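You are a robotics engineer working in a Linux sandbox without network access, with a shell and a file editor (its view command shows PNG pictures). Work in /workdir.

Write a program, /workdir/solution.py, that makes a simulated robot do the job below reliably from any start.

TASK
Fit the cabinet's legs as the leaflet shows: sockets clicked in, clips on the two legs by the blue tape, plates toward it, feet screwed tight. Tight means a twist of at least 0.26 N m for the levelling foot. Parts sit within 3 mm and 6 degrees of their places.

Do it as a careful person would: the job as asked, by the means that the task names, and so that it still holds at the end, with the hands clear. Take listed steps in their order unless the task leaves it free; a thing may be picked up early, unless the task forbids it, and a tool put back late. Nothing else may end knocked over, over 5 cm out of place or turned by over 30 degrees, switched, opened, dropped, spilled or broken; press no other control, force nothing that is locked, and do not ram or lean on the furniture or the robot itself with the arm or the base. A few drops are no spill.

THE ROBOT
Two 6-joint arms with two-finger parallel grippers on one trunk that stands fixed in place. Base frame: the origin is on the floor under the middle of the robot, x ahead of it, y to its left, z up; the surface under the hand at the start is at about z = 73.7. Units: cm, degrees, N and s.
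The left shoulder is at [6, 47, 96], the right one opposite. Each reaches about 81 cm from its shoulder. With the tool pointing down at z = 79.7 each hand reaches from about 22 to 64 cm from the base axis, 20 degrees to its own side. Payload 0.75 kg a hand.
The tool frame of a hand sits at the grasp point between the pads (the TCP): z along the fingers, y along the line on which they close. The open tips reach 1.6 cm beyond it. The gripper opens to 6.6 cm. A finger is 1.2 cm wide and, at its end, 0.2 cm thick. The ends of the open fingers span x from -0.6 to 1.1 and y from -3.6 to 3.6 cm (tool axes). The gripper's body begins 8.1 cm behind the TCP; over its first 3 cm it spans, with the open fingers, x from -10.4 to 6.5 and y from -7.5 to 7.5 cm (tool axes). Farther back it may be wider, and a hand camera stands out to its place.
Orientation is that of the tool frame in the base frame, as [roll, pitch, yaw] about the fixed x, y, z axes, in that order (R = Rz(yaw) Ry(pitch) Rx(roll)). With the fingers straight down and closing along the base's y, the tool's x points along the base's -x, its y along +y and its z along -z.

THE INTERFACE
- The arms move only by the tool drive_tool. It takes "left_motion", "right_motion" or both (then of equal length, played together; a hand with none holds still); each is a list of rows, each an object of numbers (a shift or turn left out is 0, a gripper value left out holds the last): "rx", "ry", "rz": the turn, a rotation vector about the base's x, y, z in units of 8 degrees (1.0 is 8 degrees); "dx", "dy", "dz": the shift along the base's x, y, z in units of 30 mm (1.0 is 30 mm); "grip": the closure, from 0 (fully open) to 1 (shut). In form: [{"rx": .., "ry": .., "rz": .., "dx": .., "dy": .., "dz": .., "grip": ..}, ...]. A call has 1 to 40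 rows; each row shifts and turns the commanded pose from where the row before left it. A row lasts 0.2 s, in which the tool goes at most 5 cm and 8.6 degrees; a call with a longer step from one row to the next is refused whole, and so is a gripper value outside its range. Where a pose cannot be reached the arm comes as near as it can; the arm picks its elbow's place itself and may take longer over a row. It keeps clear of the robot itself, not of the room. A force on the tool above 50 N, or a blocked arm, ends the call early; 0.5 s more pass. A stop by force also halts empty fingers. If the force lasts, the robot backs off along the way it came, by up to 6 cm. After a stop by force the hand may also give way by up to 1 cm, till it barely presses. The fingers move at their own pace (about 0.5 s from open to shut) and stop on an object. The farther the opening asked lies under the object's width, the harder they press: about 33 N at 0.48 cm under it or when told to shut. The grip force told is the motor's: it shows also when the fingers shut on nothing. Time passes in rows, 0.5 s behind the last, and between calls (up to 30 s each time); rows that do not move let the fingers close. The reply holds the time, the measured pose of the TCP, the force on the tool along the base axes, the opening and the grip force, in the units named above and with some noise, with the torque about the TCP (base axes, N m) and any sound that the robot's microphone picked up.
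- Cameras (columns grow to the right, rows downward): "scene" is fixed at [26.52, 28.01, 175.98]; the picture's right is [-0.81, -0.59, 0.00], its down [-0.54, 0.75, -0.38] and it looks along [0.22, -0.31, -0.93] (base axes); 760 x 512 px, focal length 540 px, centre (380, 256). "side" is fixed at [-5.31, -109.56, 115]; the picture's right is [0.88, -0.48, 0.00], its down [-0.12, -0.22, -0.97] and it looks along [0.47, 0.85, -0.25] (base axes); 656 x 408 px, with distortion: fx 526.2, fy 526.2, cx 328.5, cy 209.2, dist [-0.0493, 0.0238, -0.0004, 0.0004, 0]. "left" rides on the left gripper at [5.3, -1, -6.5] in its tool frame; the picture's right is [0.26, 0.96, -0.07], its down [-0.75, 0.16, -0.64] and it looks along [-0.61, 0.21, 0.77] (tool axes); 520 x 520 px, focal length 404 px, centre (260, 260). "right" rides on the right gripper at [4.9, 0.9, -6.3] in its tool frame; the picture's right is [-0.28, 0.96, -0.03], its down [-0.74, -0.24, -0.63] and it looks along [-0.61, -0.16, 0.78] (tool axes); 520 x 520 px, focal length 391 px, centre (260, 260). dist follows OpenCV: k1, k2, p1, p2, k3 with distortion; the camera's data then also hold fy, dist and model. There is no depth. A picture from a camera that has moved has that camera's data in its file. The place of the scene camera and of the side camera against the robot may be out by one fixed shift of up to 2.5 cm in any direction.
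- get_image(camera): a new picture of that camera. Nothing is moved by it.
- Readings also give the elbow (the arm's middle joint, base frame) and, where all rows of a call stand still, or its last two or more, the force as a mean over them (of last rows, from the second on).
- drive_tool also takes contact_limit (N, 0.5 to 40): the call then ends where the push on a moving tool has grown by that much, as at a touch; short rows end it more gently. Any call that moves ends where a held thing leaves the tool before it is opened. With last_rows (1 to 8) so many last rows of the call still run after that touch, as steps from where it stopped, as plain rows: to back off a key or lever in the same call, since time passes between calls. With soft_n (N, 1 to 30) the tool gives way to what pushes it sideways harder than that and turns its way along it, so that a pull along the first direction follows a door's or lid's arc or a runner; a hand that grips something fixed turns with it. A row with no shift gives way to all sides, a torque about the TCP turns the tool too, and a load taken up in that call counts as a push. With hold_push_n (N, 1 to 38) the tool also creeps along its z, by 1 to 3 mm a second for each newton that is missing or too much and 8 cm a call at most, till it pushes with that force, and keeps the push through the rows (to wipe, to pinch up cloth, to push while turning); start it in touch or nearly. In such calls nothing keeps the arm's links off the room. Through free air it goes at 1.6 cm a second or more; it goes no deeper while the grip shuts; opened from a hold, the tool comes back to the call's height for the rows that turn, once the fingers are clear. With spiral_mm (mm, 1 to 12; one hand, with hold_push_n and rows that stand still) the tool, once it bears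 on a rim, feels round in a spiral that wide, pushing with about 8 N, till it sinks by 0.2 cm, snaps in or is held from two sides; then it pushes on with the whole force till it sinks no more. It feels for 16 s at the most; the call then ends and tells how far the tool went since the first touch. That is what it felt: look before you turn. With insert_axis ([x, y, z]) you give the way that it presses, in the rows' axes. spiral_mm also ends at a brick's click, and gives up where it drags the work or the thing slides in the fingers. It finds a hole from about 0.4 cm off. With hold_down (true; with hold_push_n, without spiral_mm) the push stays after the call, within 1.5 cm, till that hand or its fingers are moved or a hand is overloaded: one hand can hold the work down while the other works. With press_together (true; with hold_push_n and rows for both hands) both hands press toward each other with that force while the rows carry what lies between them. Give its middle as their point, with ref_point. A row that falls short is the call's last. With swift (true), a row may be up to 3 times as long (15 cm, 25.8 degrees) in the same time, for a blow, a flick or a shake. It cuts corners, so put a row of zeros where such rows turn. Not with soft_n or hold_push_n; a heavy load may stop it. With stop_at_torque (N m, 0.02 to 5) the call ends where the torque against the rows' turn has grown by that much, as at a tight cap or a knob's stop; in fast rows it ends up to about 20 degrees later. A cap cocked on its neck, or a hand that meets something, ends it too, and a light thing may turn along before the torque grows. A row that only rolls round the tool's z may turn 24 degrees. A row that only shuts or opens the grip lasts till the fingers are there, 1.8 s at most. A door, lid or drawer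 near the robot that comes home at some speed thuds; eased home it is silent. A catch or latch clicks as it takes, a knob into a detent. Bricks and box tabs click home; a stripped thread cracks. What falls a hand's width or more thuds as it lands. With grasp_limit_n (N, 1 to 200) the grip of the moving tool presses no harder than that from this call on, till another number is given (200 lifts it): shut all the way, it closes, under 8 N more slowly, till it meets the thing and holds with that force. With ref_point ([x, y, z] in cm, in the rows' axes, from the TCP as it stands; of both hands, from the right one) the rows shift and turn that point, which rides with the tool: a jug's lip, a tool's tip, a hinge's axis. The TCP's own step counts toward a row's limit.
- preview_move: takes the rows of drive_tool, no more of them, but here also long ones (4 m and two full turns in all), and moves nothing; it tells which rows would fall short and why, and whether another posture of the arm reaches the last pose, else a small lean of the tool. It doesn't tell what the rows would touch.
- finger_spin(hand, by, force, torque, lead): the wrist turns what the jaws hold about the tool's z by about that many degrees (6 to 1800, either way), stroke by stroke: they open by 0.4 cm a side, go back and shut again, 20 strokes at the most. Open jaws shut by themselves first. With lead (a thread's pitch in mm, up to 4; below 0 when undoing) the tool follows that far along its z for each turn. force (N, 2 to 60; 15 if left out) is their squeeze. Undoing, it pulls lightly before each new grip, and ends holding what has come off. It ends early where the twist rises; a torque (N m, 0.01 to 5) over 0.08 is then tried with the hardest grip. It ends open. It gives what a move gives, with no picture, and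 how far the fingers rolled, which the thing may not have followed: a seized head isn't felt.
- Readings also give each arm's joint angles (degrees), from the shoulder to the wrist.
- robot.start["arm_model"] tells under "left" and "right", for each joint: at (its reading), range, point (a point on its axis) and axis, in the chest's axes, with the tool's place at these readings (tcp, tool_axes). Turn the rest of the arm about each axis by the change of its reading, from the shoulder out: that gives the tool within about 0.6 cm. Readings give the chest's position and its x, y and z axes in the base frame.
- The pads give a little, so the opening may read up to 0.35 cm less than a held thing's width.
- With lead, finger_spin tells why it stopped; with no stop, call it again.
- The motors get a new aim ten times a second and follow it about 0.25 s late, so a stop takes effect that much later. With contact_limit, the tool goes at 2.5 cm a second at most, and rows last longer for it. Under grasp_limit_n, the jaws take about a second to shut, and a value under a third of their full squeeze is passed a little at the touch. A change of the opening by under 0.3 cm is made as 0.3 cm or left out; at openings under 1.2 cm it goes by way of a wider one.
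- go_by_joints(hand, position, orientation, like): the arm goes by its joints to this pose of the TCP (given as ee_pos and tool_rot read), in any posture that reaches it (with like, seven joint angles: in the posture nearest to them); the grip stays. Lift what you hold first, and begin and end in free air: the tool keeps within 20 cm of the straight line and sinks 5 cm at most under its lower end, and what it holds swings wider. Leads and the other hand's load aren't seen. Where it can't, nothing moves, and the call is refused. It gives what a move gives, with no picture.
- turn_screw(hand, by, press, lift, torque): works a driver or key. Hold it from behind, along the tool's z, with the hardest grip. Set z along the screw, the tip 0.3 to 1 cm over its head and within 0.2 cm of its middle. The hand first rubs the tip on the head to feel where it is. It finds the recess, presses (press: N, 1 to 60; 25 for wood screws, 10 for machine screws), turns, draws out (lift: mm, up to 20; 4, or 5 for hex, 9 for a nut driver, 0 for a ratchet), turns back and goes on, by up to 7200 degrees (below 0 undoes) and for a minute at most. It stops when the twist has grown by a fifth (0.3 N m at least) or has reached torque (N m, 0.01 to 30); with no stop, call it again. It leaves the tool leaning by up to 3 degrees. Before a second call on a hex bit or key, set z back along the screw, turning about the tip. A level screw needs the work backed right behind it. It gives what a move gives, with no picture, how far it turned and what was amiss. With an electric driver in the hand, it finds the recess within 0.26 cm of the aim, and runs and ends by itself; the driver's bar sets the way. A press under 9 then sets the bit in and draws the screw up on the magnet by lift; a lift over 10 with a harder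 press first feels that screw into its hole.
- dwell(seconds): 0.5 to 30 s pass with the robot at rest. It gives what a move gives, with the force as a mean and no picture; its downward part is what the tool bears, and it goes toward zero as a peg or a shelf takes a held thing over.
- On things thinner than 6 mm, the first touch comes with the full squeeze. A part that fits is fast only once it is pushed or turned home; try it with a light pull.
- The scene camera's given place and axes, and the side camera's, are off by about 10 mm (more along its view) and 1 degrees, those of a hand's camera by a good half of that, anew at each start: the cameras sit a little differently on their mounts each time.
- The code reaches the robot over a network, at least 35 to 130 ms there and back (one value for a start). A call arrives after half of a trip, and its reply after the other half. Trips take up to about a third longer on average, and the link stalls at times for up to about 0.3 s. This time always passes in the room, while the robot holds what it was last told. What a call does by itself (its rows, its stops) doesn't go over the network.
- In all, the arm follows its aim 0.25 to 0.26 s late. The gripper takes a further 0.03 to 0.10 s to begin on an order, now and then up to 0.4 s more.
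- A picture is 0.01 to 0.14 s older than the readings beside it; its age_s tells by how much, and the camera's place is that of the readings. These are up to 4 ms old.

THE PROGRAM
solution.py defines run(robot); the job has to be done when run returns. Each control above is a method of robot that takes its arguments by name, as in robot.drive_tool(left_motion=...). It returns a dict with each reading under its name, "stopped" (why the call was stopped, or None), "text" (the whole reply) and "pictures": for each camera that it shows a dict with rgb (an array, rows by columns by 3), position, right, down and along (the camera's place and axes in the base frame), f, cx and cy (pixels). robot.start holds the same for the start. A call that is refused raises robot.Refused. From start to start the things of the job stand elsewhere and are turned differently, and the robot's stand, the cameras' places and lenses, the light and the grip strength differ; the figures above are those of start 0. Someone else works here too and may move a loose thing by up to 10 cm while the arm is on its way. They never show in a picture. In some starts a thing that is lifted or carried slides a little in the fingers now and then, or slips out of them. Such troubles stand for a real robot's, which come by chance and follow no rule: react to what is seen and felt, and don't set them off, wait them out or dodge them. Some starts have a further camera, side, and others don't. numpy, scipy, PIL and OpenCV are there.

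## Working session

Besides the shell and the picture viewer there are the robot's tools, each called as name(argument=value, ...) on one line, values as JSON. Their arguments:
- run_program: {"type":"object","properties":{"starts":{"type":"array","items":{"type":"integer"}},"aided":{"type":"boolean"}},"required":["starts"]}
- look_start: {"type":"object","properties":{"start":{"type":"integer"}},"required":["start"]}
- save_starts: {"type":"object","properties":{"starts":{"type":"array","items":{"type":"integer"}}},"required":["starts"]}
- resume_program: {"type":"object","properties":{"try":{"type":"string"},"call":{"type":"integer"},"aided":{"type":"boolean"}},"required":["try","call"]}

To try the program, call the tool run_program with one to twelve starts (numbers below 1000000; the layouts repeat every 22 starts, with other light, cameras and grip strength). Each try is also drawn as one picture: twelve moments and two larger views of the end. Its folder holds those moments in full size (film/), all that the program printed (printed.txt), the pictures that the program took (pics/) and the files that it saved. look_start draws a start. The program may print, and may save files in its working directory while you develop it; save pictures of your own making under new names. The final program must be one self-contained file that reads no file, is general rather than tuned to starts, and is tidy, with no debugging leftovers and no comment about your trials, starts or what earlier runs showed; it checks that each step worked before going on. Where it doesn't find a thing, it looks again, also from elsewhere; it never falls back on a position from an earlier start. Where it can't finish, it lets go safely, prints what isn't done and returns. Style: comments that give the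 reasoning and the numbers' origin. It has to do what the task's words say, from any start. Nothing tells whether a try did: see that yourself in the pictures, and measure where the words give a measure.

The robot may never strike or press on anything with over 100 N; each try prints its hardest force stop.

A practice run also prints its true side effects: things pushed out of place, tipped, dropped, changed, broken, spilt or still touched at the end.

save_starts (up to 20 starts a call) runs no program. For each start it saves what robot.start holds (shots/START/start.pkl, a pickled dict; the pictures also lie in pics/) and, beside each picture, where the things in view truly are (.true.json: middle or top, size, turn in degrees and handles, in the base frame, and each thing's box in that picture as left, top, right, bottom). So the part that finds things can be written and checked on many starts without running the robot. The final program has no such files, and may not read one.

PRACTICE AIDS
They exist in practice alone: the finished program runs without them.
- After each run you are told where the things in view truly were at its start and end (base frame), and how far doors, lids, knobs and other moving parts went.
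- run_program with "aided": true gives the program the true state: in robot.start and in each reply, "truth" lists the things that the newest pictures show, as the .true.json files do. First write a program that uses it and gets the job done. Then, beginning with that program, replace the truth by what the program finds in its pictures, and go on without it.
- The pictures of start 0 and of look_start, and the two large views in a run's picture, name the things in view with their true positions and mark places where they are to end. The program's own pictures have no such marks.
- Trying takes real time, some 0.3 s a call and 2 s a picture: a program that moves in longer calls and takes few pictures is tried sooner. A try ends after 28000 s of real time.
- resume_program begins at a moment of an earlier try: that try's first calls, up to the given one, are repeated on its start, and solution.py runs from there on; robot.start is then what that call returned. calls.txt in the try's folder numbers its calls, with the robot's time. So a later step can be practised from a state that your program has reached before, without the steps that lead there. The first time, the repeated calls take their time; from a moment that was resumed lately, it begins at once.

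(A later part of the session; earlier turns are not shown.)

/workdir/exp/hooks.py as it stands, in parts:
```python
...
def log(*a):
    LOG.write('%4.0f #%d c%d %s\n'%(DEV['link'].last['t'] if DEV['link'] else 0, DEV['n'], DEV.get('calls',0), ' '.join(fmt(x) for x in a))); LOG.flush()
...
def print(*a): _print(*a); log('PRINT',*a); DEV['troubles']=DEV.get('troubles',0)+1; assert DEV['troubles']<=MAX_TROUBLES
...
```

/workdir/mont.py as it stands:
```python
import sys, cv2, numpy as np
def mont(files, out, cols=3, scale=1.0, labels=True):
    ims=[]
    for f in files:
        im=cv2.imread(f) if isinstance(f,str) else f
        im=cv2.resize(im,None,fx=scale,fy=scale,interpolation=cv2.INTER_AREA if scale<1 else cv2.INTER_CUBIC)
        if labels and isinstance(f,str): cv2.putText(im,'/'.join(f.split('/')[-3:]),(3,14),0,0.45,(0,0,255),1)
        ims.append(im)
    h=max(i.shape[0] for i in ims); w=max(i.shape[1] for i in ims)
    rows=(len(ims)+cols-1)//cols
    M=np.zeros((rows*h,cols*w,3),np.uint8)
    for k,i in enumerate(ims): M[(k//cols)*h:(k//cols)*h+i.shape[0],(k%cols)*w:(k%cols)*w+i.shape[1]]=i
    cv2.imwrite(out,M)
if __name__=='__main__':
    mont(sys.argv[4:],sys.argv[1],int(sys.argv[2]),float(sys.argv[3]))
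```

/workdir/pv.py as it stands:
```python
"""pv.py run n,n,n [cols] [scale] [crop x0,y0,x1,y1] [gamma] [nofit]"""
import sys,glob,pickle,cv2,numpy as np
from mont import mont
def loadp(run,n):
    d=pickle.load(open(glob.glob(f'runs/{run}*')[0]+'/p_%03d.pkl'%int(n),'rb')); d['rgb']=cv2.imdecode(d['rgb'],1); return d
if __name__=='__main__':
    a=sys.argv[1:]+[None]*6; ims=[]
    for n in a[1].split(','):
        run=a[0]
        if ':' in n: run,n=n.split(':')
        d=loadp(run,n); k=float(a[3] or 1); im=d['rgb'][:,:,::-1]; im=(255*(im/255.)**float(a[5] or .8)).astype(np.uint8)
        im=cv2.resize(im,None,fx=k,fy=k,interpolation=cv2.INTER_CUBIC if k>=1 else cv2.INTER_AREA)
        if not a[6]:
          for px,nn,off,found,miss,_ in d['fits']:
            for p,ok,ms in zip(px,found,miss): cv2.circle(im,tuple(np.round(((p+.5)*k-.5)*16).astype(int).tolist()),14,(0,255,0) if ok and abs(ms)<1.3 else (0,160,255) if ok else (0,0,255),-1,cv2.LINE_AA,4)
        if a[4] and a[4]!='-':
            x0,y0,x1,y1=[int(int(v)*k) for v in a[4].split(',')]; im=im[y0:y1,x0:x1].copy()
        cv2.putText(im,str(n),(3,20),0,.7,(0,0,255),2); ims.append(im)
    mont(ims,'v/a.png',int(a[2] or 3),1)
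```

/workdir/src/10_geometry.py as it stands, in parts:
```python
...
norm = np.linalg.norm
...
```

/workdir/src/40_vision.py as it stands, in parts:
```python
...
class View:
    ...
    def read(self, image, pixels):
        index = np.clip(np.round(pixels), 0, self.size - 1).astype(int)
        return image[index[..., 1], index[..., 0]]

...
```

```bash
cd /workdir && cat src/40_vision.py src/45_finding.py src/50_calibration.py
```

```text
# ---------------------------------------------------------------------------
# Vision: a thing's expected edges are laid on the picture and moved until they fit.
# Only steps of colour count, relative to the brightness, so light and colour cast don't matter.
# ---------------------------------------------------------------------------

BLACK = 14.0  # grey levels added to the brightness, so that the grain of dark areas isn't taken for edges


def finger_bodies(tool, gap, margin):
    """Wedges round the two fingers, as far back as a hand camera sees them."""
    inner = gap / 2 - margin
    wedge = np.vstack([oblong(-0.6 - margin, 0.8 + margin, inner, gap / 2 + 0.3 + margin, 1.8 + margin),
                       oblong(-2.0 - margin, 2.0 + margin, inner + 0.3, gap / 2 + 4.0 + margin, -5.6)])
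    return [carry(tool, wedge * [1, side, 1]) for side in (-1, 1)]


class View:
    """A picture, the pose of its camera, and the bodies (fingers, load) that hide a part of it."""

    def __init__(self, picture, pose, cover=()):
        self.rgb = np.asarray(picture["rgb"], np.float32)
        self.sharp = cv2.GaussianBlur(self.rgb, (0, 0), 0.8)
        self.focal, self.centre = picture["f"], np.array([picture["cx"], picture["cy"]]) - 0.5
        self.size = np.array(self.rgb.shape[1::-1])
        self.pose, self.cover, self.fields = pose, list(cover), {}

    def project(self, points):
        seen = (points - self.pose[:3, 3]) @ self.pose[:3, :3]
        return seen[..., :2] / np.maximum(seen[..., 2:], 0.3) * self.focal + self.centre

    def on_level(self, pixels, z):
        rays = np.c_[(pixels - self.centre) / self.focal, np.ones(len(pixels))] @ self.pose[:3, :3].T
        return self.pose[:3, 3] + rays * ((z - self.pose[2, 3]) / rays[:, 2:])

    def pixel_size(self, point):
        return norm(point - self.pose[:3, 3]) / self.focal

    def lay(self, points, ways):
        """The pixels of edge points, and the unit normals there toward the tinted side."""
        pixels = self.project(points)
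        way = unit(self.project(points + 0.01 * ways) - pixels)
        return pixels, np.stack([way[..., 1], -way[..., 0]], axis=-1)

    def mask(self, bodies, margin=2):
        mask = np.zeros(self.rgb.shape[:2], np.uint8)
        for body in bodies:
            if ((body - self.pose[:3, 3]) @ self.pose[:3, 2]).max() > 1:
                hull = cv2.convexHull(np.round(self.project(body)).astype(np.int32))
                cv2.fillConvexPoly(mask, hull, 1)
                cv2.polylines(mask, [hull], True, 1, 2 * margin)
        mask[:3] = mask[-3:] = mask[:, :3] = mask[:, -3:] = 1
        return mask > 0

    def read(self, image, pixels):
        index = np.clip(np.round(pixels), 0, self.size - 1).astype(int)
        return image[index[..., 1], index[..., 0]]

    def field(self, blur):
        """For each pixel and tint, the way in which that tint grows; of length near 1 at any clear edge."""
        if blur not in self.fields:
            soft = cv2.GaussianBlur(self.rgb, (0, 0), blur)
            slopes = np.stack(np.gradient(soft @ TINTS.T, axis=(1, 0)), axis=-1)
            slopes *= (blur / (soft.mean(axis=2) + BLACK))[..., None, None]
            self.fields[blur] = slopes / np.sqrt((slopes ** 2).sum(axis=-1, keepdims=True) + 0.08 ** 2)
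        return self.fields[blur]


def outline(view, thing, step=4.0):
    """The edges that a thing shows to a view: points and directions in its own frame, tints,
    and whether each is on the silhouette (the others are marks)."""
    points, ways, tints, outer = [], [], [], []
    images = [view.project(body).astype(np.float32) for body in thing.bodies]
    orders = [cv2.convexHull(image, clockwise=True, returnPoints=False)[:, 0] for image in images]
    hulls = [image[order] for image, order in zip(images, orders)]
    for i, (solid, order) in enumerate(zip(thing.solids, orders)):
        lengths = norm(np.roll(hulls[i], -1, axis=0) - hulls[i], axis=1)
        spots, directions = along(solid[order], max(step, lengths.sum() / 120), lengths)
        free = np.array([all(cv2.pointPolygonTest(hull, tuple(pixel), True) < -0.7 for hull in hulls[:i] + hulls[i + 1:])
                         for pixel in view.project(carry(thing.pose, spots))])
        points.append(spots[free]), ways.append(directions[free])
        tints += [thing.shape.tint] * free.sum()
        outer += [True] * free.sum()
    eye = carry(inv(thing.pose), view.pose[:3, 3])
    for spots, directions, tint in thing.shape.marks:
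        free = unit(eye - spots)[:, 2] > 0.15  # a face seen flatter than 9 degrees shows no marks
        points.append(spots[free]), ways.append(directions[free])
        tints += [tint] * free.sum()
        outer += [False] * free.sum()
    points, ways = np.vstack(points), np.vstack(ways)
    if thing.kind == "foot" and view.pixel_size(thing.place) < 0.07:  # from farther off it looks round
        points, ways = fluted(points), unit(fluted(points + 0.01 * ways) - fluted(points))
    return points, ways, np.array(tints, int), np.array(outer, bool)


def scores(view, thing, shifts, blur, hidden):
    """How well the thing's edges agree with the picture, from -1 to 1, after each of many small shifts."""
    points, ways, tints, outer = outline(view, thing, 2.0)
    some = np.flatnonzero(~outer | (tints == DARK) | outer.all())  # the shaded sides of pale things hardly show
    some = some[np.linspace(0, len(some) - 1, min(len(some), 50 if thing.solids else 200)).astype(int)]
    points = carry(thing.pose, points[some])
    normals = view.lay(points, ways[some] @ thing.pose[:3, :3].T)[1]
    x, y, z = (np.add.outer(shifts @ axis, (points - view.pose[:3, 3]) @ axis) for axis in view.pose[:3, :3].T)
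    z = view.focal / np.maximum(z, 0.3)
    columns = np.clip(x * z + (view.centre[0] + 0.5), 0, view.size[0] - 1).astype(int)
    rows = np.clip(y * z + (view.centre[1] + 0.5), 0, view.size[1] - 1).astype(int)
    shown = ~hidden[rows, columns]
    agreement = np.einsum("spc,pc,sp->s", view.field(blur)[rows, columns, tints[some]], normals, shown)
    return agreement / np.maximum(shown.sum(axis=1), 0.6 * len(some) + 1)


def edge_offsets(view, pixels, normals, tints, reach, either_way):
    """How far along each normal the picture's edge lies, and whether there is one."""
    steps = np.arange(-reach - 1, reach + 1.1, 0.5)
    line = (pixels[:, None] + steps[None, :, None] * normals[:, None]).astype(np.float32)
    colours = cv2.remap(view.sharp, line[..., 0], line[..., 1], cv2.INTER_CUBIC, borderMode=cv2.BORDER_REPLICATE)
    change = colours[:, 2:] - colours[:, :-2]
    slope = np.einsum("psc,pc->ps", change, TINTS[tints])
    slope = np.where(either_way[:, None], np.maximum(slope, 0.7 * np.abs(change).mean(axis=2)), slope)
    before, here, after = slope[:, :-2], slope[:, 1:-1], slope[:, 2:]
    strength = here / (colours[:, 2:-2].mean(axis=2) + BLACK) * ((here >= before) & (here >= after) & (here > 1.2))
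    best = (np.sqrt(strength) * np.exp(-0.7 * (steps[2:-2] / reach) ** 2)).argmax(axis=1)
    pick = np.arange(len(best)), best
    bend = np.minimum(before[pick] - 2 * here[pick] + after[pick], -1e-6)
    return steps[2:-2][best] + 0.25 * (before[pick] - after[pick]) / bend, strength[pick] > 0.018


class Fit:
    """The pose at which a thing's edges lie best on the picture.

    doubt is how far the guess may be off along and about the axes of the frame `about` (by default
    the thing's own). Afterwards, support is the share of its visible edge that the picture confirms,
    closeness a finer measure of the same, and weight the inverse covariance of the pose in that frame."""

    def __init__(self, view, thing, doubt, reaches=(10, 6, 4, 3, 3), others=(), about=None):
        self.thing, self.weight = thing.at(thing.pose), np.zeros((6, 6))
        about = thing.pose if about is None else about
        seat, firmness = inv(thing.pose) @ about, np.diag(1 / np.array(doubt, float) ** 2)
        eye = view.pose[:3, 3]
        # Other things spoil a silhouette even from behind, but they hide marks only if they are higher.
        top = thing.place[2] + thing.shape.height
        bodies = bodies_of(others)
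        hidden = view.mask(view.cover + [body for body in bodies if body[:, 2].max() > top + 0.2], 3)
        spoilt = view.mask(view.cover + bodies, 3)
        for reach in reaches:
            pose = self.thing.pose
            local, ways, tints, outer = outline(view, self.thing)
            pixels, normals = view.lay(carry(pose, local), ways @ pose[:3, :3].T)
            shown = ~np.where(outer, view.read(spoilt, pixels), view.read(hidden, pixels))
            # What lies behind a pale thing's outline, or behind the far rim of its top, may be paler still.
            far = (np.cross(ways, UP) * (local - carry(inv(pose), eye))).sum(axis=1) > 0
            either = (outer | far) & (tints == PALE)
            local, tints, either, pixels, normals = (a[shown] for a in (local, tints, either, pixels, normals))
            self.support, self.closeness, self.count = 0.0, 0.0, len(local)
            if self.count < 12:
                return
            offsets, found = edge_offsets(view, pixels, normals, tints, reach, either)
            for _ in range(4):
                here, points = self.thing.pose @ seat, carry(self.thing.pose, local)
                misses = ((view.project(points) - pixels) * normals).sum(axis=1) - offsets
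                seen = (points - eye) @ view.pose[:3, :3]
                pull = np.c_[normals, -(normals * seen[:, :2]).sum(axis=1) / seen[:, 2]] * view.focal / seen[:, 2:]
                pull = pull @ view.pose[:3, :3].T
                rates = np.c_[pull @ here[:3, :3], np.radians(np.cross(points - here[:3, 3], pull) @ here[:3, :3])]
                trust = found / (1 + (misses / (reach / 4)) ** 2) ** 2
                self.weight = rates.T @ (rates * trust[:, None])
                step = np.linalg.solve(self.weight + firmness,
                                       rates.T @ (trust * misses) + firmness @ to_six(inv(about) @ here))
                self.thing.pose = here @ from_six(-step) @ inv(seat)
            self.support = float(np.mean(found & (np.abs(misses) < 1.3)))
            self.closeness = float(np.mean(found / (1 + (misses / 0.7) ** 2)))
            self.debug = pixels, normals, offsets, found, misses, local  #DEV

    @property
    def pose(self):
        return self.thing.pose


def blur_for(pixel_size):
    """About 1.5 mm, in pixels: the search's step, and enough to smooth a knurl."""
    return 1.0 if pixel_size > 0.1 else 2.0 if pixel_size > 0.055 else 3.5


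def grid(radius, step):
    ticks = np.arange(-np.floor(radius / step), np.floor(radius / step) + 1) * step
    return np.stack(np.meshgrid(ticks, ticks, 0.0), axis=-1).reshape(-1, 3)


def peaks(view, guesses, shifts, blur, hidden, count):
    """The best few poses, at least 2 cm apart, among all the guesses with all the shifts."""
    found = []
    for guess in guesses:
        marks = scores(view, guess, shifts, blur, hidden)
        for _ in range(min(count, 3)):
            best = marks.argmax()
            found.append((marks[best], shifted(guess.pose, shifts[best])))
            marks[norm(shifts - shifts[best], axis=1) < 2.0] = -1
    poses = []
    for mark, pose in sorted(found, key=lambda pair: -pair[0]):
        if mark > 0 and len(poses) < count and all(norm(pose[:3, 3] - other[:3, 3]) > 2.0 for other in poses):
            poses.append(pose)
    return poses


# ---------------------------------------------------------------------------
# Finding things
# ---------------------------------------------------------------------------

TABLE_GUESS = 73.7  # from the robot's description; it only aims the first looks
WORK_AREA = (24.0, 82.0)  # in x: from the robot's own stand to the end of its reach
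UPRIGHT_DOUBT = (1.0, 1.0, 0.06, 0.7, 0.7, 15.0)  # of a thing that stands on a known level


def likeness(view, thing):
    """The score of a thing's edges, or 0 if its colour is wrong for its kind."""
    points, ways, _, outer = outline(view, thing, 2.0)
    pixels, normals = view.lay(carry(thing.pose, points[outer]), ways[outer] @ thing.pose[:3, :3].T)
    hidden, pixel = view.mask(view.cover), view.pixel_size(thing.place)
    shown = ~view.read(hidden, pixels)
    if shown.sum() < 12:
        return 0.0
    around = np.median(view.read(view.sharp, (pixels - normals * (2 + 0.2 / pixel))[shown]), axis=0)
    if thing.shape.tint == DARK:
        inside = view.read(view.sharp, (pixels + normals * 0.6 / pixel)[shown]).mean(axis=1)
        right = np.percentile(inside, 80) < 0.8 * around.mean()
    else:
        ring = carry(thing.pose, disc(1.9, thing.shape.height))
        right = np.median(view.read(view.rgb, view.project(ring))[:, 2]) > 0.75 * np.median(view.rgb[::8, ::8, 2])
    return float(scores(view, thing, np.zeros((1, 3)), blur_for(pixel), hidden)[0]) * right


def spot(view, thing, radius, count=3, others=(), doubt=UPRIGHT_DOUBT):
    """Upright things of this kind, on this level, within about radius: (likeness, thing), the best first."""
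    hidden, pixel = view.mask(view.cover), view.pixel_size(thing.place)
    blur, tile = blur_for(pixel), min(radius, max(3.0, 30 * pixel))
    # An outline changes with the side that it is seen from, so it is drawn anew for each tile.
    tiles = [thing.at(shifted(thing.pose, middle)) for middle in grid(radius + tile - 0.01, 2 * tile)]
    tiles = [t for t in tiles if WORK_AREA[0] - tile < t.place[0] < WORK_AREA[1] + tile
             and np.all(np.abs(view.project(t.place) - view.centre) < view.size / 2 + 2 * tile / pixel)]
    turns = {"socket": range(-45, 45, 9), "clip": range(0, 360, 8), "foot": range(0, 22, 3)}.get(thing.kind, [0])
    found = []
    for pose in peaks(view, tiles, grid(tile + blur * pixel, 1.2 * blur * pixel), blur, hidden, count):
        guesses = [thing.at(turned(pose, pose[:3, 3], turn)) for turn in turns]
        pose = (peaks(view, guesses, grid(0.3, 0.1), blur, hidden, 1) or [pose])[0]
        reaches = (10, 6, 4, 3) if pixel < 0.1 else (3, 2, 2)
        fit = Fit(view, thing.at(pose), doubt, reaches, [o for o in others if norm(o.place - pose[:3, 3]) > 3])
        if fit.support > 0.55 and WORK_AREA[0] < fit.thing.place[0] < WORK_AREA[1]:
            found.append((likeness(view, fit.thing), fit.thing))
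    return sorted((pair for pair in found if pair[0] > 0.0), key=lambda pair: -pair[0])


def quarter_turns(seen, known):
    """A socket's square hole leaves a quarter turn open; this is the turn that brings it nearest to the known."""
    turn = yaw_of(known.pose) - yaw_of(seen.pose)
    return turn - wrap(turn, 90)


def tenon_turn(view, leg, others):
    """The turn of a held leg at which its tenon best covers what is dark beyond the leg's rim.

    Often only one corner of it shows, or nothing; so a turn has to be earned, by 1 pixel in 4 degrees."""
    turns = np.arange(-45, 45, 1.5)
    free = ~view.mask(view.cover + leg.bodies[:1] + bodies_of(others), 1)
    tenons = [view.mask([carry(spun(leg.pose, turn), leg.shape.stems[0])], 0) & free for turn in turns]
    around = view.mask([carry(leg.pose, disc(2.2, -leg.shape.stem))]) & free
    brightness = view.rgb.mean(axis=2)
    darkness = np.clip(4.5 - 6 * brightness / np.percentile(np.r_[brightness[around], BLACK], 75), -1, 1)
    return turns[np.argmax([darkness[tenon].sum() for tenon in tenons] - np.abs(turns) / 4)]


def find_panel(view, panel, radius, turn, doubt, others=()):
    """The best fit of the panel if it may be radius and turn away from its pose."""
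    hidden = view.mask(view.cover + bodies_of(others))
    guesses = [panel.at(turned(panel.pose, panel.place, angle)) for angle in np.arange(-turn, turn + 0.1, 3.0)]
    fits = [Fit(view, panel.at(pose), doubt, (26, 18, 12, 8, 5, 3, 3), others)
            for pose in peaks(view, guesses, grid(radius, 0.5), 5.0, hidden, 8) + [panel.pose]]
    return max(fits, key=lambda fit: (fit.support - 0.5) * fit.count)


def panel_by_its_tape(view):
    """The panel's rough pose and scale in the scene picture, or None. Each blue patch is tried as its tape."""
    level = TABLE_GUESS + PANEL[2]
    blueness = view.sharp @ TINTS[BLUE] / (view.sharp.mean(axis=2) + BLACK)
    _, labels, stats, _ = cv2.connectedComponentsWithStats((blueness > np.median(blueness) + 0.25).astype(np.uint8))
    shape, hidden, fits = make_shapes(1.0)["panel"], view.mask([]), []
    eye = view.pose[:3, 3]
    for label in np.argsort(-stats[1:, cv2.CC_STAT_AREA])[:5] + 1:
        patch = view.on_level(np.argwhere(labels == label)[:, ::-1], level)
        middle = patch.mean(axis=0)
        yaw = heading(np.linalg.svd(patch - middle, full_matrices=False)[2][0])
        # A larger panel looks as a nearer one does.
        guesses = [Thing(shape, upright(eye + (middle - eye) / scale, yaw + turn) @ frame([0, PANEL[1] - 0.8, 0]))
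                   for scale in np.arange(0.86, 1.15, 0.02) for turn in (-2, 0, 2, 178, 180, 182)]
        slides = np.arange(-15, 15.1, 0.5)[:, None] * toward(yaw)  # a part of the tape may be hidden
        fits += [Fit(view, Thing(shape, pose), (3, 3, 5, 0.7, 0.7, 3), (6, 4, 3, 2))
                 for pose in peaks(view, guesses, slides, 2.0, hidden, 1)]
    best = max(fits, key=lambda fit: fit.support * fit.count, default=None)
    if best is None or best.support < 0.55:
        return None
    scale = (eye[2] - level) / (eye[2] - best.pose[2, 3])
    return upright(eye + (best.thing.place - eye) * scale, yaw_of(best.pose)), scale


def table_edge(view, level, panel):
    """The table's near edge, as a frame whose x points onto the table.

    It is the first long straight edge with plain table behind it; floor boards run the same way,
    but show nearer. If there is none, the edge is taken to be right at the panel."""
    corners = slab(panel.pose, *PANEL[:2] * panel.shape.scale)
    lengthwise = np.arange(-40, 40.1, 0.5)[:, None] * [0, 1, 0]
    logs, hidden, lines = np.log(view.sharp + BLACK), view.mask([corners], 4), []
    for yaw in np.arange(-16, 16.1, 0.4):
        ahead = (corners @ toward(yaw)).min() - np.arange(-2.4, 20, 0.2)
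        pixels = view.project((lengthwise + ahead[:, None, None] * [1, 0, 0]) @ rot_z(yaw).T + UP * level)
        colours = cv2.remap(logs, *pixels.astype(np.float32).transpose(2, 0, 1), cv2.INTER_LINEAR)
        steps = np.minimum(np.abs(colours[2:] - colours[:-2]).max(axis=2) / 0.12, 1) ** 2
        plain = (1 - steps) * ~view.read(hidden, pixels[1:-1])
        shares = (steps[8:] * plain[4:-4] * plain[2:-6] * plain[:-8]).mean(axis=1)
        lines += [(share, place, yaw) for share, place in zip(shares, ahead[9:]) if share > 0.3]
    if not lines:
        return upright([corners[:, 0].min(), 0, level], 0)
    clearest = max(lines)[0]
    farthest = max(place for share, place, _ in lines if share > 0.7 * clearest)
    _, place, yaw = max(line for line in lines if line[1] > farthest - 1.0)
    return upright(toward(yaw) * place + UP * level, yaw)


def find_block(view, block, parts, others):
    """The wooden block that these parts stand in, or that was last seen at this pose; or None."""
    hidden = view.mask(view.cover + bodies_of(others))
    poses = [block.pose]
    if parts:
        middle = [*np.median([part.place[:2] for part in parts], axis=0), block.place[2]]
        guesses = [block.at(upright(middle, yaw)) for yaw in range(0, 180, 4)]
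        for radius in (2, 13):  # a full block has its parts evenly round its middle
            poses += peaks(view, guesses, grid(radius, 0.6), 2.0, hidden, 3)
    # The socket block is only 1 cm longer than wide, so the quarter turn is tried again at full sharpness.
    blocks = [Fit(view, block.at(turned(pose, pose[:3, 3], turn)), (1, 1, 0.1, 0.1, 0.1, 4), (4, 3, 2, 2), others).thing
              for pose in poses for turn in (0, 90)]
    marks = [scores(view, block, np.zeros((1, 3)), 1.0, hidden)[0] for block in blocks]
    filled = [np.mean([block.outside(part.place) < -2 for part in parts] or 0) for block in blocks]
    best = int(np.argmax(np.add(marks, np.multiply(filled, 0.3))))
    log("  block", block.kind, marks[best], filled[best])  #DEV
    return blocks[best] if marks[best] + 0.3 * filled[best] > 0.5 else None


# ---------------------------------------------------------------------------
# Calibration. The hands truly lie degrees from where they are read, and the parts have under 1 mm
# of play. So each hand looks at the panel from many sides, and one fit finds the arms' errors,
# the panel's pose and the scale of the kit.
# ---------------------------------------------------------------------------

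# The spread of an arm's errors: six joint zeros, the camera's seat, the arm's base (shift, turn).
ARM_DOUBT = np.array([1, 1, 1, 3, 3, 2] + [0.5] * 3 + [0.6] * 3 + [0.5] * 3 + [0.8] * 3)
# Each look: the point of the panel (toward the arm's side, toward the back), the hand's turn from
# outward, its lean, the camera's distance. Wide turns and leans tell the wrist's errors apart.
LOOKS = [(2, 0, 0, 0, 42), (8, -2, 0, 0, 30), (9, 0, 60, 0, 28), (9, -4, 130, 0, 26), (9, 0, -60, 0, 28),
         (9, -4, -130, 0, 26), (10, -6, 0, -12, 24), (0, 0, 0, 30, 34), (9, 4, 35, 25, 28), (9, 4, -35, 25, 28)]


def look_pose(arm, panel, look):
    across, back, turn, lean, distance = look
    target = carry(panel.pose, [-np.sign(arm.shoulder[1]) * across, back, 0])
    pose = arm.looking(leaning(arm.outward(target) + turn, lean), target, distance)
    pose[2, 3] = max(pose[2, 3], panel.place[2] + 16)  # over the legs in their block, whatever the errors
    while arm.slack(pose) < 1.5:
        pose = shifted(pose, -0.5 * toward(arm.outward(pose[:3, 3])))
    return pose


class Calibration:
    def __init__(self, arms, pose, scale):
        self.arms, self.sights = arms, []
        self.first = np.r_[np.zeros(36), pose[:3, 3], yaw_of(pose), scale]
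        self.doubt = np.r_[ARM_DOUBT, ARM_DOUBT, 4, 4, 2, 3, 0.03]
        self.values = self.first

    @property
    def panel(self):
        return Thing(make_shapes(self.values[40])["panel"], upright(self.values[36:39], self.values[39]))

    def add(self, arm, view, fit):
        """Takes in a sight of the panel, as sure as its fit, but no surer than an arm repeats itself."""
        spread = inv(fit.weight + 0.01 * np.eye(6)) + np.diag([0.03] * 3 + [0.05] * 3) ** 2
        self.sights.append((arm, arm.q, inv(view.pose) @ fit.pose, fit.thing.shape.scale,
                            np.linalg.cholesky(inv(spread)).T))
        self.values = least_squares(self.misses, self.values, x_scale=self.doubt, loss="soft_l1", f_scale=3.0,
                                    max_nfev=12).x
        self.misses(self.values)

    def misses(self, values):
        """Sets the arms to these values and tells how badly the sights then agree."""
        for arm, errors in zip(self.arms, values[:36].reshape(2, 18)):
            arm.zero, arm.mount = errors[:6], arm.bracket @ from_six(errors[6:12])
            arm.base = frame(arm.shoulder) @ from_six(errors[12:]) @ frame(-arm.shoulder)
        panel, misses = upright(values[36:39], values[39]), [(values - self.first) / self.doubt]
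        for arm, q, seen, scale, weight in self.sights:
            seen = frame(seen[:3, 3] * values[40] / scale, seen[:3, :3])
            misses.append(weight @ to_six(inv(arm.base @ arm.forward(q + arm.zero) @ arm.mount @ seen) @ panel))
        return np.concatenate(misses)
```

```bash
cd /workdir && grep -h "  look " runs/01[4-9]*/log.txt runs/02*/log.txt | awk '{gsub(/[\[\]]/,""); d=sqrt($6*$6+$7*$7); if ($5>13 || d>0.8) print}' | cut -c1-150 | head; echo; grep -H "  load " runs/019*/log.txt runs/021*/log.txt | awk '{gsub(/[\[\]]/," "); d=sqrt($8*$8+$9*$9+$10*$10); if (d>0.3 || $12>4 || $12<-4) print}' | cut -c1-190 | head -20
```

```text
 601 #65 c430   look 3.99 8.39 -0.08 clip48.60 45.00 73.57 y-95 t0.6 (err-0.29 0.14 -0.04 y-0 T0)
 327 #43 c223   look 30.00 0.08 -0.06 -0.00 leg60.83 -33.83 75.87 y70 t0.1 (err-0.07 0.27 0.18 y-7 T0)
 542 #60 c382   look 30.00 -1.20 7.18 -0.03 clip44.56 36.55 73.67 y-95 t0.7 (err-0.33 0.09 0.06 y-0 T0)
 592 #65 c423   look 30.00 -8.62 -7.22 0.00 clip35.95 29.34 73.71 y-61 t0.1 (err-0.40 -0.25 0.09 y50 T0)
 157 #28 c98   look 12.50 -0.57 -0.62 -0.01 socket42.24 -4.03 75.88 y28 t0.2 (err-0.57 -0.23 -0.13 y-0 T0)

runs/019_start22/log.txt:1155 #78 c696   load sup 0.91/144  0.06 -0.05 0.02 0.58 -0.07 -0.18  foot 27.64 4.80 83.15  y146 t0.9 (err 0.14 0.10 -0.25  y0 T1)
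runs/019_start23/log.txt:1101 #76 c678   load sup 0.87/141  -0.24 0.00 -0.03 0.53 -1.06 -3.62  foot 32.26 5.79 82.39  y137 t1.3 (err -0.64 -0.21 -0.11  y-0 T1)
runs/019_start23/log.txt:1132 #78 c699   load sup 0.94/139  -0.08 -0.02 0.09 -0.30 0.35 -0.00  foot 52.88 15.98 88.80  y140 t0.9 (err -0.52 -0.22 0.00  y0 T1)
runs/019_start23/log.txt:1330 #81 c790   load sup 0.91/141  0.16 -0.01 0.04 0.21 0.66 8.67  foot 29.84 3.53 82.51  y150 t0.5 (err -0.66 -0.27 -0.09  y-0 T1)
runs/019_start23/log.txt:1367 #83 c816   load sup 0.89/139  -0.21 -0.02 -0.05 -0.57 0.37 0.18  foot 36.85 18.36 91.52  y156 t0.7 (err -0.45 -0.24 0.03  y-0 T1)
runs/019_start27/log.txt: 249 #35 c154   load sup 0.95/136  0.02 0.03 -0.65 -0.02 1.18 -1.45  socket 51.82 10.30 81.28  y74 t1.4 (err 0.43 -0.31 -0.09  y-1 T2)
runs/019_start42/log.txt:1110 #82 c699   load sup 0.91/142  0.05 0.06 -0.02 -0.34 -0.22 -0.27  foot 46.24 -3.12 79.92  y123 t0.4 (err -0.36 0.28 0.02  y0 T0)
runs/021_start30/log.txt:1350 #82 c858   load sup 0.90/144  -0.09 -0.09 0.01 0.29 0.24 0.16  foot 29.79 4.77 84.06  y144 t0.4 (err 0.39 -0.13 -0.04  y-0 T1)
runs/021_start33/log.txt:1048 #75 c645   load sup 0.90/143  -0.08 -0.01 0.06 -0.40 -1.06 -0.34  foot 45.16 8.86 91.33  y172 t1.2 (err -0.94 0.16 -0.28  y-0 T1)
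runs/021_start36/log.txt:1282 #78 c799   load sup 0.92/138  0.05 0.01 -0.04 -0.31 -0.02 -0.14  foot 42.17 4.30 83.48  y117 t0.1 (err -0.04 -0.10 -0.01  y0 T0)
runs/021_start42/log.txt:1345 #80 c866   load sup 0.91/144  0.11 0.01 0.01 0.36 0.19 0.14  foot 28.23 6.42 95.67  y139 t0.6 (err -0.27 0.12 -0.03  y0 T1)
```

```bash
cd /workdir && grep -H "  look " runs/01[4-9]*/log.txt runs/02*/log.txt | grep "look 30\|look \[3.99" | cut -c1-120; python3 - <<'E'
import glob,re,numpy as np
for f in sorted(glob.glob('runs/01[4-9]*/log.txt')+glob.glob('runs/02*/log.txt')):
    n=0
    for l in open(f):
        m=re.search(r'  load sup ([\d.]+)/\d+ \[([^\]]*)\] (\w+)',l)
        if m:
            n+=1
            v=np.array(m.group(2).split(),float)
            if np.linalg.norm(v[:3])>0.35 or abs(v[4])>3.5: print(f[5:17],l[:140].strip())
    print(f[5:17],n)
E
grep -l "left the tool\|slipped" runs/*/log.txt runs/*/printed.txt
```

```text
runs/016_start20/log.txt: 601 #65 c430   look [3.99 8.39 -0.08] clip[48.60 45.00 73.57] y-95 t0.6 (err[-0.29 0.14 -0.04]
runs/018_start20/log.txt: 327 #43 c223   look 30.00 [0.08 -0.06 -0.00] leg[60.83 -33.83 75.87] y70 t0.1 (err[-0.07 0.27 
runs/018_start20/log.txt: 542 #60 c382   look 30.00 [-1.20 7.18 -0.03] clip[44.56 36.55 73.67] y-95 t0.7 (err[-0.33 0.09
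runs/018_start20/log.txt: 592 #65 c423   look 30.00 [-8.62 -7.22 0.00] clip[35.95 29.34 73.71] y-61 t0.1 (err[-0.40 -0.2
014_start0/l 20
014_start3/l 26
015_start0/l 112 #24 c61   load sup 1.00/129 [0.12 0.01 0.43 0.05 -0.24 0.05] socket[43.71 6.68 79.68] y110 t0.3 (err[0.21 0.28 0.08] y0 T1)
015_start0/l 24
015_start11/ 23
015_start15/ 13
015_start20/ 7
015_start3/l 750 #64 c521   load sup 0.80/214 [0.00 0.00 0.03 -0.00 7.16 0.10] clip[41.89 7.50 84.00] y-134 t5.5 (err[0.56 0.31 0.27] y-0 T6)
015_start3/l 16
015_start8/l 12
016_start15/ 16
016_start20/ 692 #72 c495   load sup 0.83/132 [0.02 0.10 -0.46 -0.20 -20.79 0.24] foot[47.24 -8.79 89.31] y102 t20.8 (err[0.07 0.53 -0.18] y-0 T0)
016_start20/ 16
016_start8/l 11
017_start15/ 0
018_start15/ 21
018_start20/ 410 #50 c282   load sup 0.75/114 [0.26 0.07 -0.27 -0.31 1.09 -2.54] leg[36.98 -8.46 82.97] y112 t1.1 (err[-0.19 0.38 0.08] y-0 T1)
018_start20/ 1189 #84 c717   load sup 0.92/140 [0.02 0.08 -0.04 0.76 -4.53 0.65] foot[29.60 4.32 85.10] y146 t6.7 (err[-0.29 0.33 0.11] y-0 T7)
018_start20/ 20
018_start8/l 274 #35 c177   load sup 1.00/137 [-0.08 0.00 -0.26 0.08 -3.92 0.25] socket[54.17 9.48 80.16] y94 t3.6 (err[0.22 -0.20 -0.01] y0 T3)
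018_start8/l 21
019_start22/ 21
019_start23/ 21
019_start25/ 17
019_start27/ 249 #35 c154   load sup 0.95/136 [0.02 0.03 -0.65 -0.02 1.18 -1.45] socket[51.82 10.30 81.28] y74 t1.4 (err[0.43 -0.31 -0.09] y-1 T2)
019_start27/ 19
019_start36/ 19
019_start42/ 25
020_start23/ 0
021_start25/ 21
021_start30/ 21
021_start33/ 21
021_start36/ 21
021_start42/ 21
021_start49/ 3
runs/016_start15/log.txt
runs/017_start15/log.txt
runs/021_start49/log.txt
runs/021_start49/printed.txt
```

```bash
cd /workdir && cat ed.py && cat t13.py && cat /tmp/m3.py && python3 - <<'E'
import glob,re
for f in sorted(glob.glob('runs/01[6-9]*/log.txt')+glob.glob('runs/02*/log.txt')):
    L=open(f).read().split('\n'); 
    for i,l in enumerate(L[:-1]):
        if ('  press' in l or '  circle' in l) and '  load' in L[i+1]: print(f[5:17],l[:130], L[i+1].split(']')[1][:8])
E
```

```text
def sub(f,a,b):
    import glob
    f=glob.glob(f'/workdir/src/{f}*')[0] if f[0].isdigit() else f; s=open(f).read(); assert s.count(a)==1,(f,s.count(a),a[:60]); open(f,'w').write(s.replace(a,b))
def span(f,a,z,b):
    """replace from a up to (not including) z"""
    import glob
    f=glob.glob(f'/workdir/src/{f}*')[0] if f[0].isdigit() else f; s=open(f).read(); assert s.count(a)==1,(f,s.count(a),a[:60]); i=s.index(a); j=s.index(z,i+1) if z else len(s); open(f,'w').write(s[:i]+b+s[j:])
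"""layouts as Job objects, from truth"""
from t5 import *
import types,dev
def layout(s):
    f=f'/tmp/lay{s}.pkl'
    if not os.path.exists(f):
        v,S,P,T,sc=scene(s); allp=[Thing(S[KIND[k]],true_pose(t,S)) for k in KIND if k!='cabinet floor panel' for t in T.get(k,[])]; B=[]
        for n in ('socket block','leg block'):
            B.append(find_block(v,Thing(S[n],frame(UP*(P[2,3]-1.8*sc+BOARDS[n][2]*sc))),[p for p in allp if HOMES.get(p.kind)==n],allp))
        pickle.dump((sc,P,table_edge(v,P[2,3]-1.8*sc,Thing(S['panel'],P)),[(t.kind,t.pose) for t in allp+B]),open(f,'wb'))
    sc,P,E,L=pickle.load(open(f,'rb')); j=Job(types.SimpleNamespace(start=start(s))); S=j.shapes=make_shapes(sc); j.panel=Thing(S['panel'],P); j.edge=E; j.home=P
    j.blocks={k:Thing(S[k],p) for k,p in L if k in BOARDS}; j.loose=[Thing(S[k],p,k!='clip') for k,p in L if k not in BOARDS]
    return j
if __name__=='__main__':
  for s in range(22):
    j=layout(s); H=j.home; poses=j.poses_nearby(); rel=inv(poses)@H; base=np.maximum(j.stretch(poses),PLUMB_REACH-1)+.05*j.effort(poses,H)
    turn=np.degrees(np.arctan2(rel[:,1,0],rel[:,0,0])); o=[]
    for ok in (True,(abs(turn)<26),(abs(turn)<26)&(abs(rel[:,0,3])<3.5)):
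        c=np.where(ok,base,np.inf); g=next(poses[i] for i in np.argsort(c) if j.free_way(poses[i])); r=inv(g)@H
        o.append('%.1f d(%5.1f %4.1f %3.0f) oh %4.1f'%(j.stretch(g),r[0,3],r[1,3],yaw_of(r),-carry(inv(j.edge),slab(g,*PANEL[:2]*j.scale))[:,0].min()))
    print('%2d'%s,H[:2,3].round(),'%4.0f'%yaw_of(H),'in %4.1f'%carry(inv(j.edge),slab(H,*PANEL[:2]*j.scale))[:,0].min(),' | '.join(o))
import sys; sys.path.insert(0,'/workdir')
from t13 import *
# plans all hand-overs without moving
for s in map(int,sys.argv[1:]):
    t0=time.time(); j=layout(s); O=[]
    def pick(arm,part,goal=None,later=0.):
        c,g=j.best_grasp(arm,part,goal,later)
        if np.isinf(c): raise Trouble('no grasp '+part.kind)
        j.loose.remove(part); arm.load=Thing(part.shape,inv(g)@part.pose,False); O.append('%s%s%.0f/%.0f'%(part.kind[0],arm.side[0].upper(),180-tilt_of(g),c))
    def set_down(arm,stands):
        c,tool=j.best_stand(arm,arm.load,stands)
        if np.isinf(c): raise Trouble('no stand')
        h=tool@arm.load.pose; p=j.standing(arm.load.kind,h[:3,3],yaw_of(h)); j.loose.append(p); arm.load=None; O.append('>'); return p
    j.pick=pick; j.set_down=set_down
    for n,(k,c) in enumerate(PLAN):
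        if n==2: j.note_panel(j.near_pose())
        try: j.fetch(k,c)
        except Trouble as e: O.append('!!'+str(e))
        j.fitted[c][k]=Thing(j.shapes[k],j.seat(k,c)); j.arms[0].load=j.arms[1].load=None
    print(s,' '.join(O).replace(' > ','>'),'%.0fs'%(time.time()-t0),flush=True)
016_start8/l  520 #53 c355   circle 0.32 r[56.43 -13.21 86.53] az 48 ln 12 sl 1.7 Fz 10 Tz 0.06 gap 3.00 off[-0.02 -0.07 -0.12] goal az 48 ln 1  leg[48.
016_start8/l  551 #54 c372   circle 0.32 r[56.49 -13.17 86.61] az -5 ln 12 sl 0.9 Fz 14 Tz 0.06 gap 3.00 off[0.02 0.03 -0.01] goal az -5 ln 12  leg[50.
019_start42/  528 #56 c367   circle 0.32 l[35.16 12.60 83.69] az -7 ln 0 sl 13.5 Fz 12 Tz 0.02 gap 2.88 off[-0.05 0.17 -0.04] goal az -7 ln 0  leg[34.
019_start42/  559 #57 c384   circle 0.32 l[35.13 12.49 83.68] az -83 ln 0 sl 13.5 Fz 13 Tz 0.06 gap 2.88 off[-0.05 0.08 -0.04] goal az -83 ln 0  leg[40.
```

```bash
cd /workdir && for f in runs/019*/log.txt runs/021*/log.txt; do echo -n "${f:5:11} "; grep "heard: snap" $f | sed 's/.*press \([0-9]*\).* ln \([0-9]*\) sl.*Fz \([0-9]*\).*off\[[-0-9. ]* \([-0-9.]*\)\].*/\1\/\3(ln\2,\4)/' | tr '\n' ' '; echo; done; grep -h "  seat" runs/021*/log.txt | awk '{split($6,a,"/"); if (a[1]<0.8) print}' | cut -c1-150
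```

```text
019_start22 33/27(ln1,-0.12) 23/21(ln12,0.05) 33/26(ln3,-0.05) 28/27(ln0,0.01) 
019_start23 18/16(ln7,0.05) 18/14(ln1,-0.03) 18/16(ln1,0.03) 18/18(ln1,-0.08) 
019_start25 33/28(ln1,0.06) 28/25(ln24,0.05) 33/29(ln4,0.06) 28/24(ln12,0.06) 
019_start27 18/16(ln1,0.08) 18/20(ln28,0.05) 18/15(ln5,0.06) 18/20(ln4,-0.03) 
019_start36 23/19(ln1,0.03) 33/29(ln19,-0.18) 23/25(ln3,-0.04) 28/25(ln12,-0.09) 
019_start42 28/24(ln0,-0.06) 43/34(ln27,-0.10) 28/25(ln12,-0.06) 23/19(ln0,0.06) 
021_start25 33/31(ln1,0.05) 28/21(ln20,0.05) 18/20(ln1,0.10) 23/20(ln16,0.07) 
021_start30 23/22(ln0,0.05) 38/30(ln23,-0.03) 28/25(ln7,0.03) 38/33(ln15,-0.07) 
021_start33 23/21(ln1,-0.01) 23/20(ln3,-0.01) 23/25(ln1,-0.04) 18/17(ln1,-0.04) 
021_start36 23/21(ln0,0.03) 28/24(ln11,-0.02) 23/24(ln1,0.01) 23/20(ln12,-0.03) 
021_start42 28/26(ln1,-0.04) 43/36(ln24,-0.03) 33/28(ln12,-0.14) 28/23(ln1,-0.03) 
021_start49 28/27(ln1,0.04) 
 604 #60 c437   seat sup 0.62/89 [-0.07 0.06 -0.39 -0.90 -0.41 0.09] clip[38.87 24.50 78.64] y-105 t0.8 (err[0.61 0.00 -0.40] y-0 T0)
 622 #62 c449   seat sup 0.68/87 [-0.02 0.13 -0.68 -1.41 -1.27 -0.21] clip[38.94 24.46 78.34] y-105 t1.8 (err[0.68 -0.02 -0.69] y-0 T0)
 585 #60 c427   seat sup 0.71/90 [-0.05 0.03 -0.35 -0.76 0.76 0.31] clip[38.74 15.67 78.50] y-93 t1.0 (err[0.44 -0.22 -0.29] y-0 T0)
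1179 #76 c707   seat sup 0.79/179 [0.06 -0.05 0.02 0.55 -0.79 -7.01] foot[45.91 15.02 86.30] y-90 t1.1 (err[-0.89 0.12 -0.31] y0 T0)
```

```bash
cd /workdir && grep -l "seat sup 0.62/89" runs/021*/log.txt; python3 pv.py 021_start25 60,62 2 1.0
```

```text
runs/021_start25/log.txt
```

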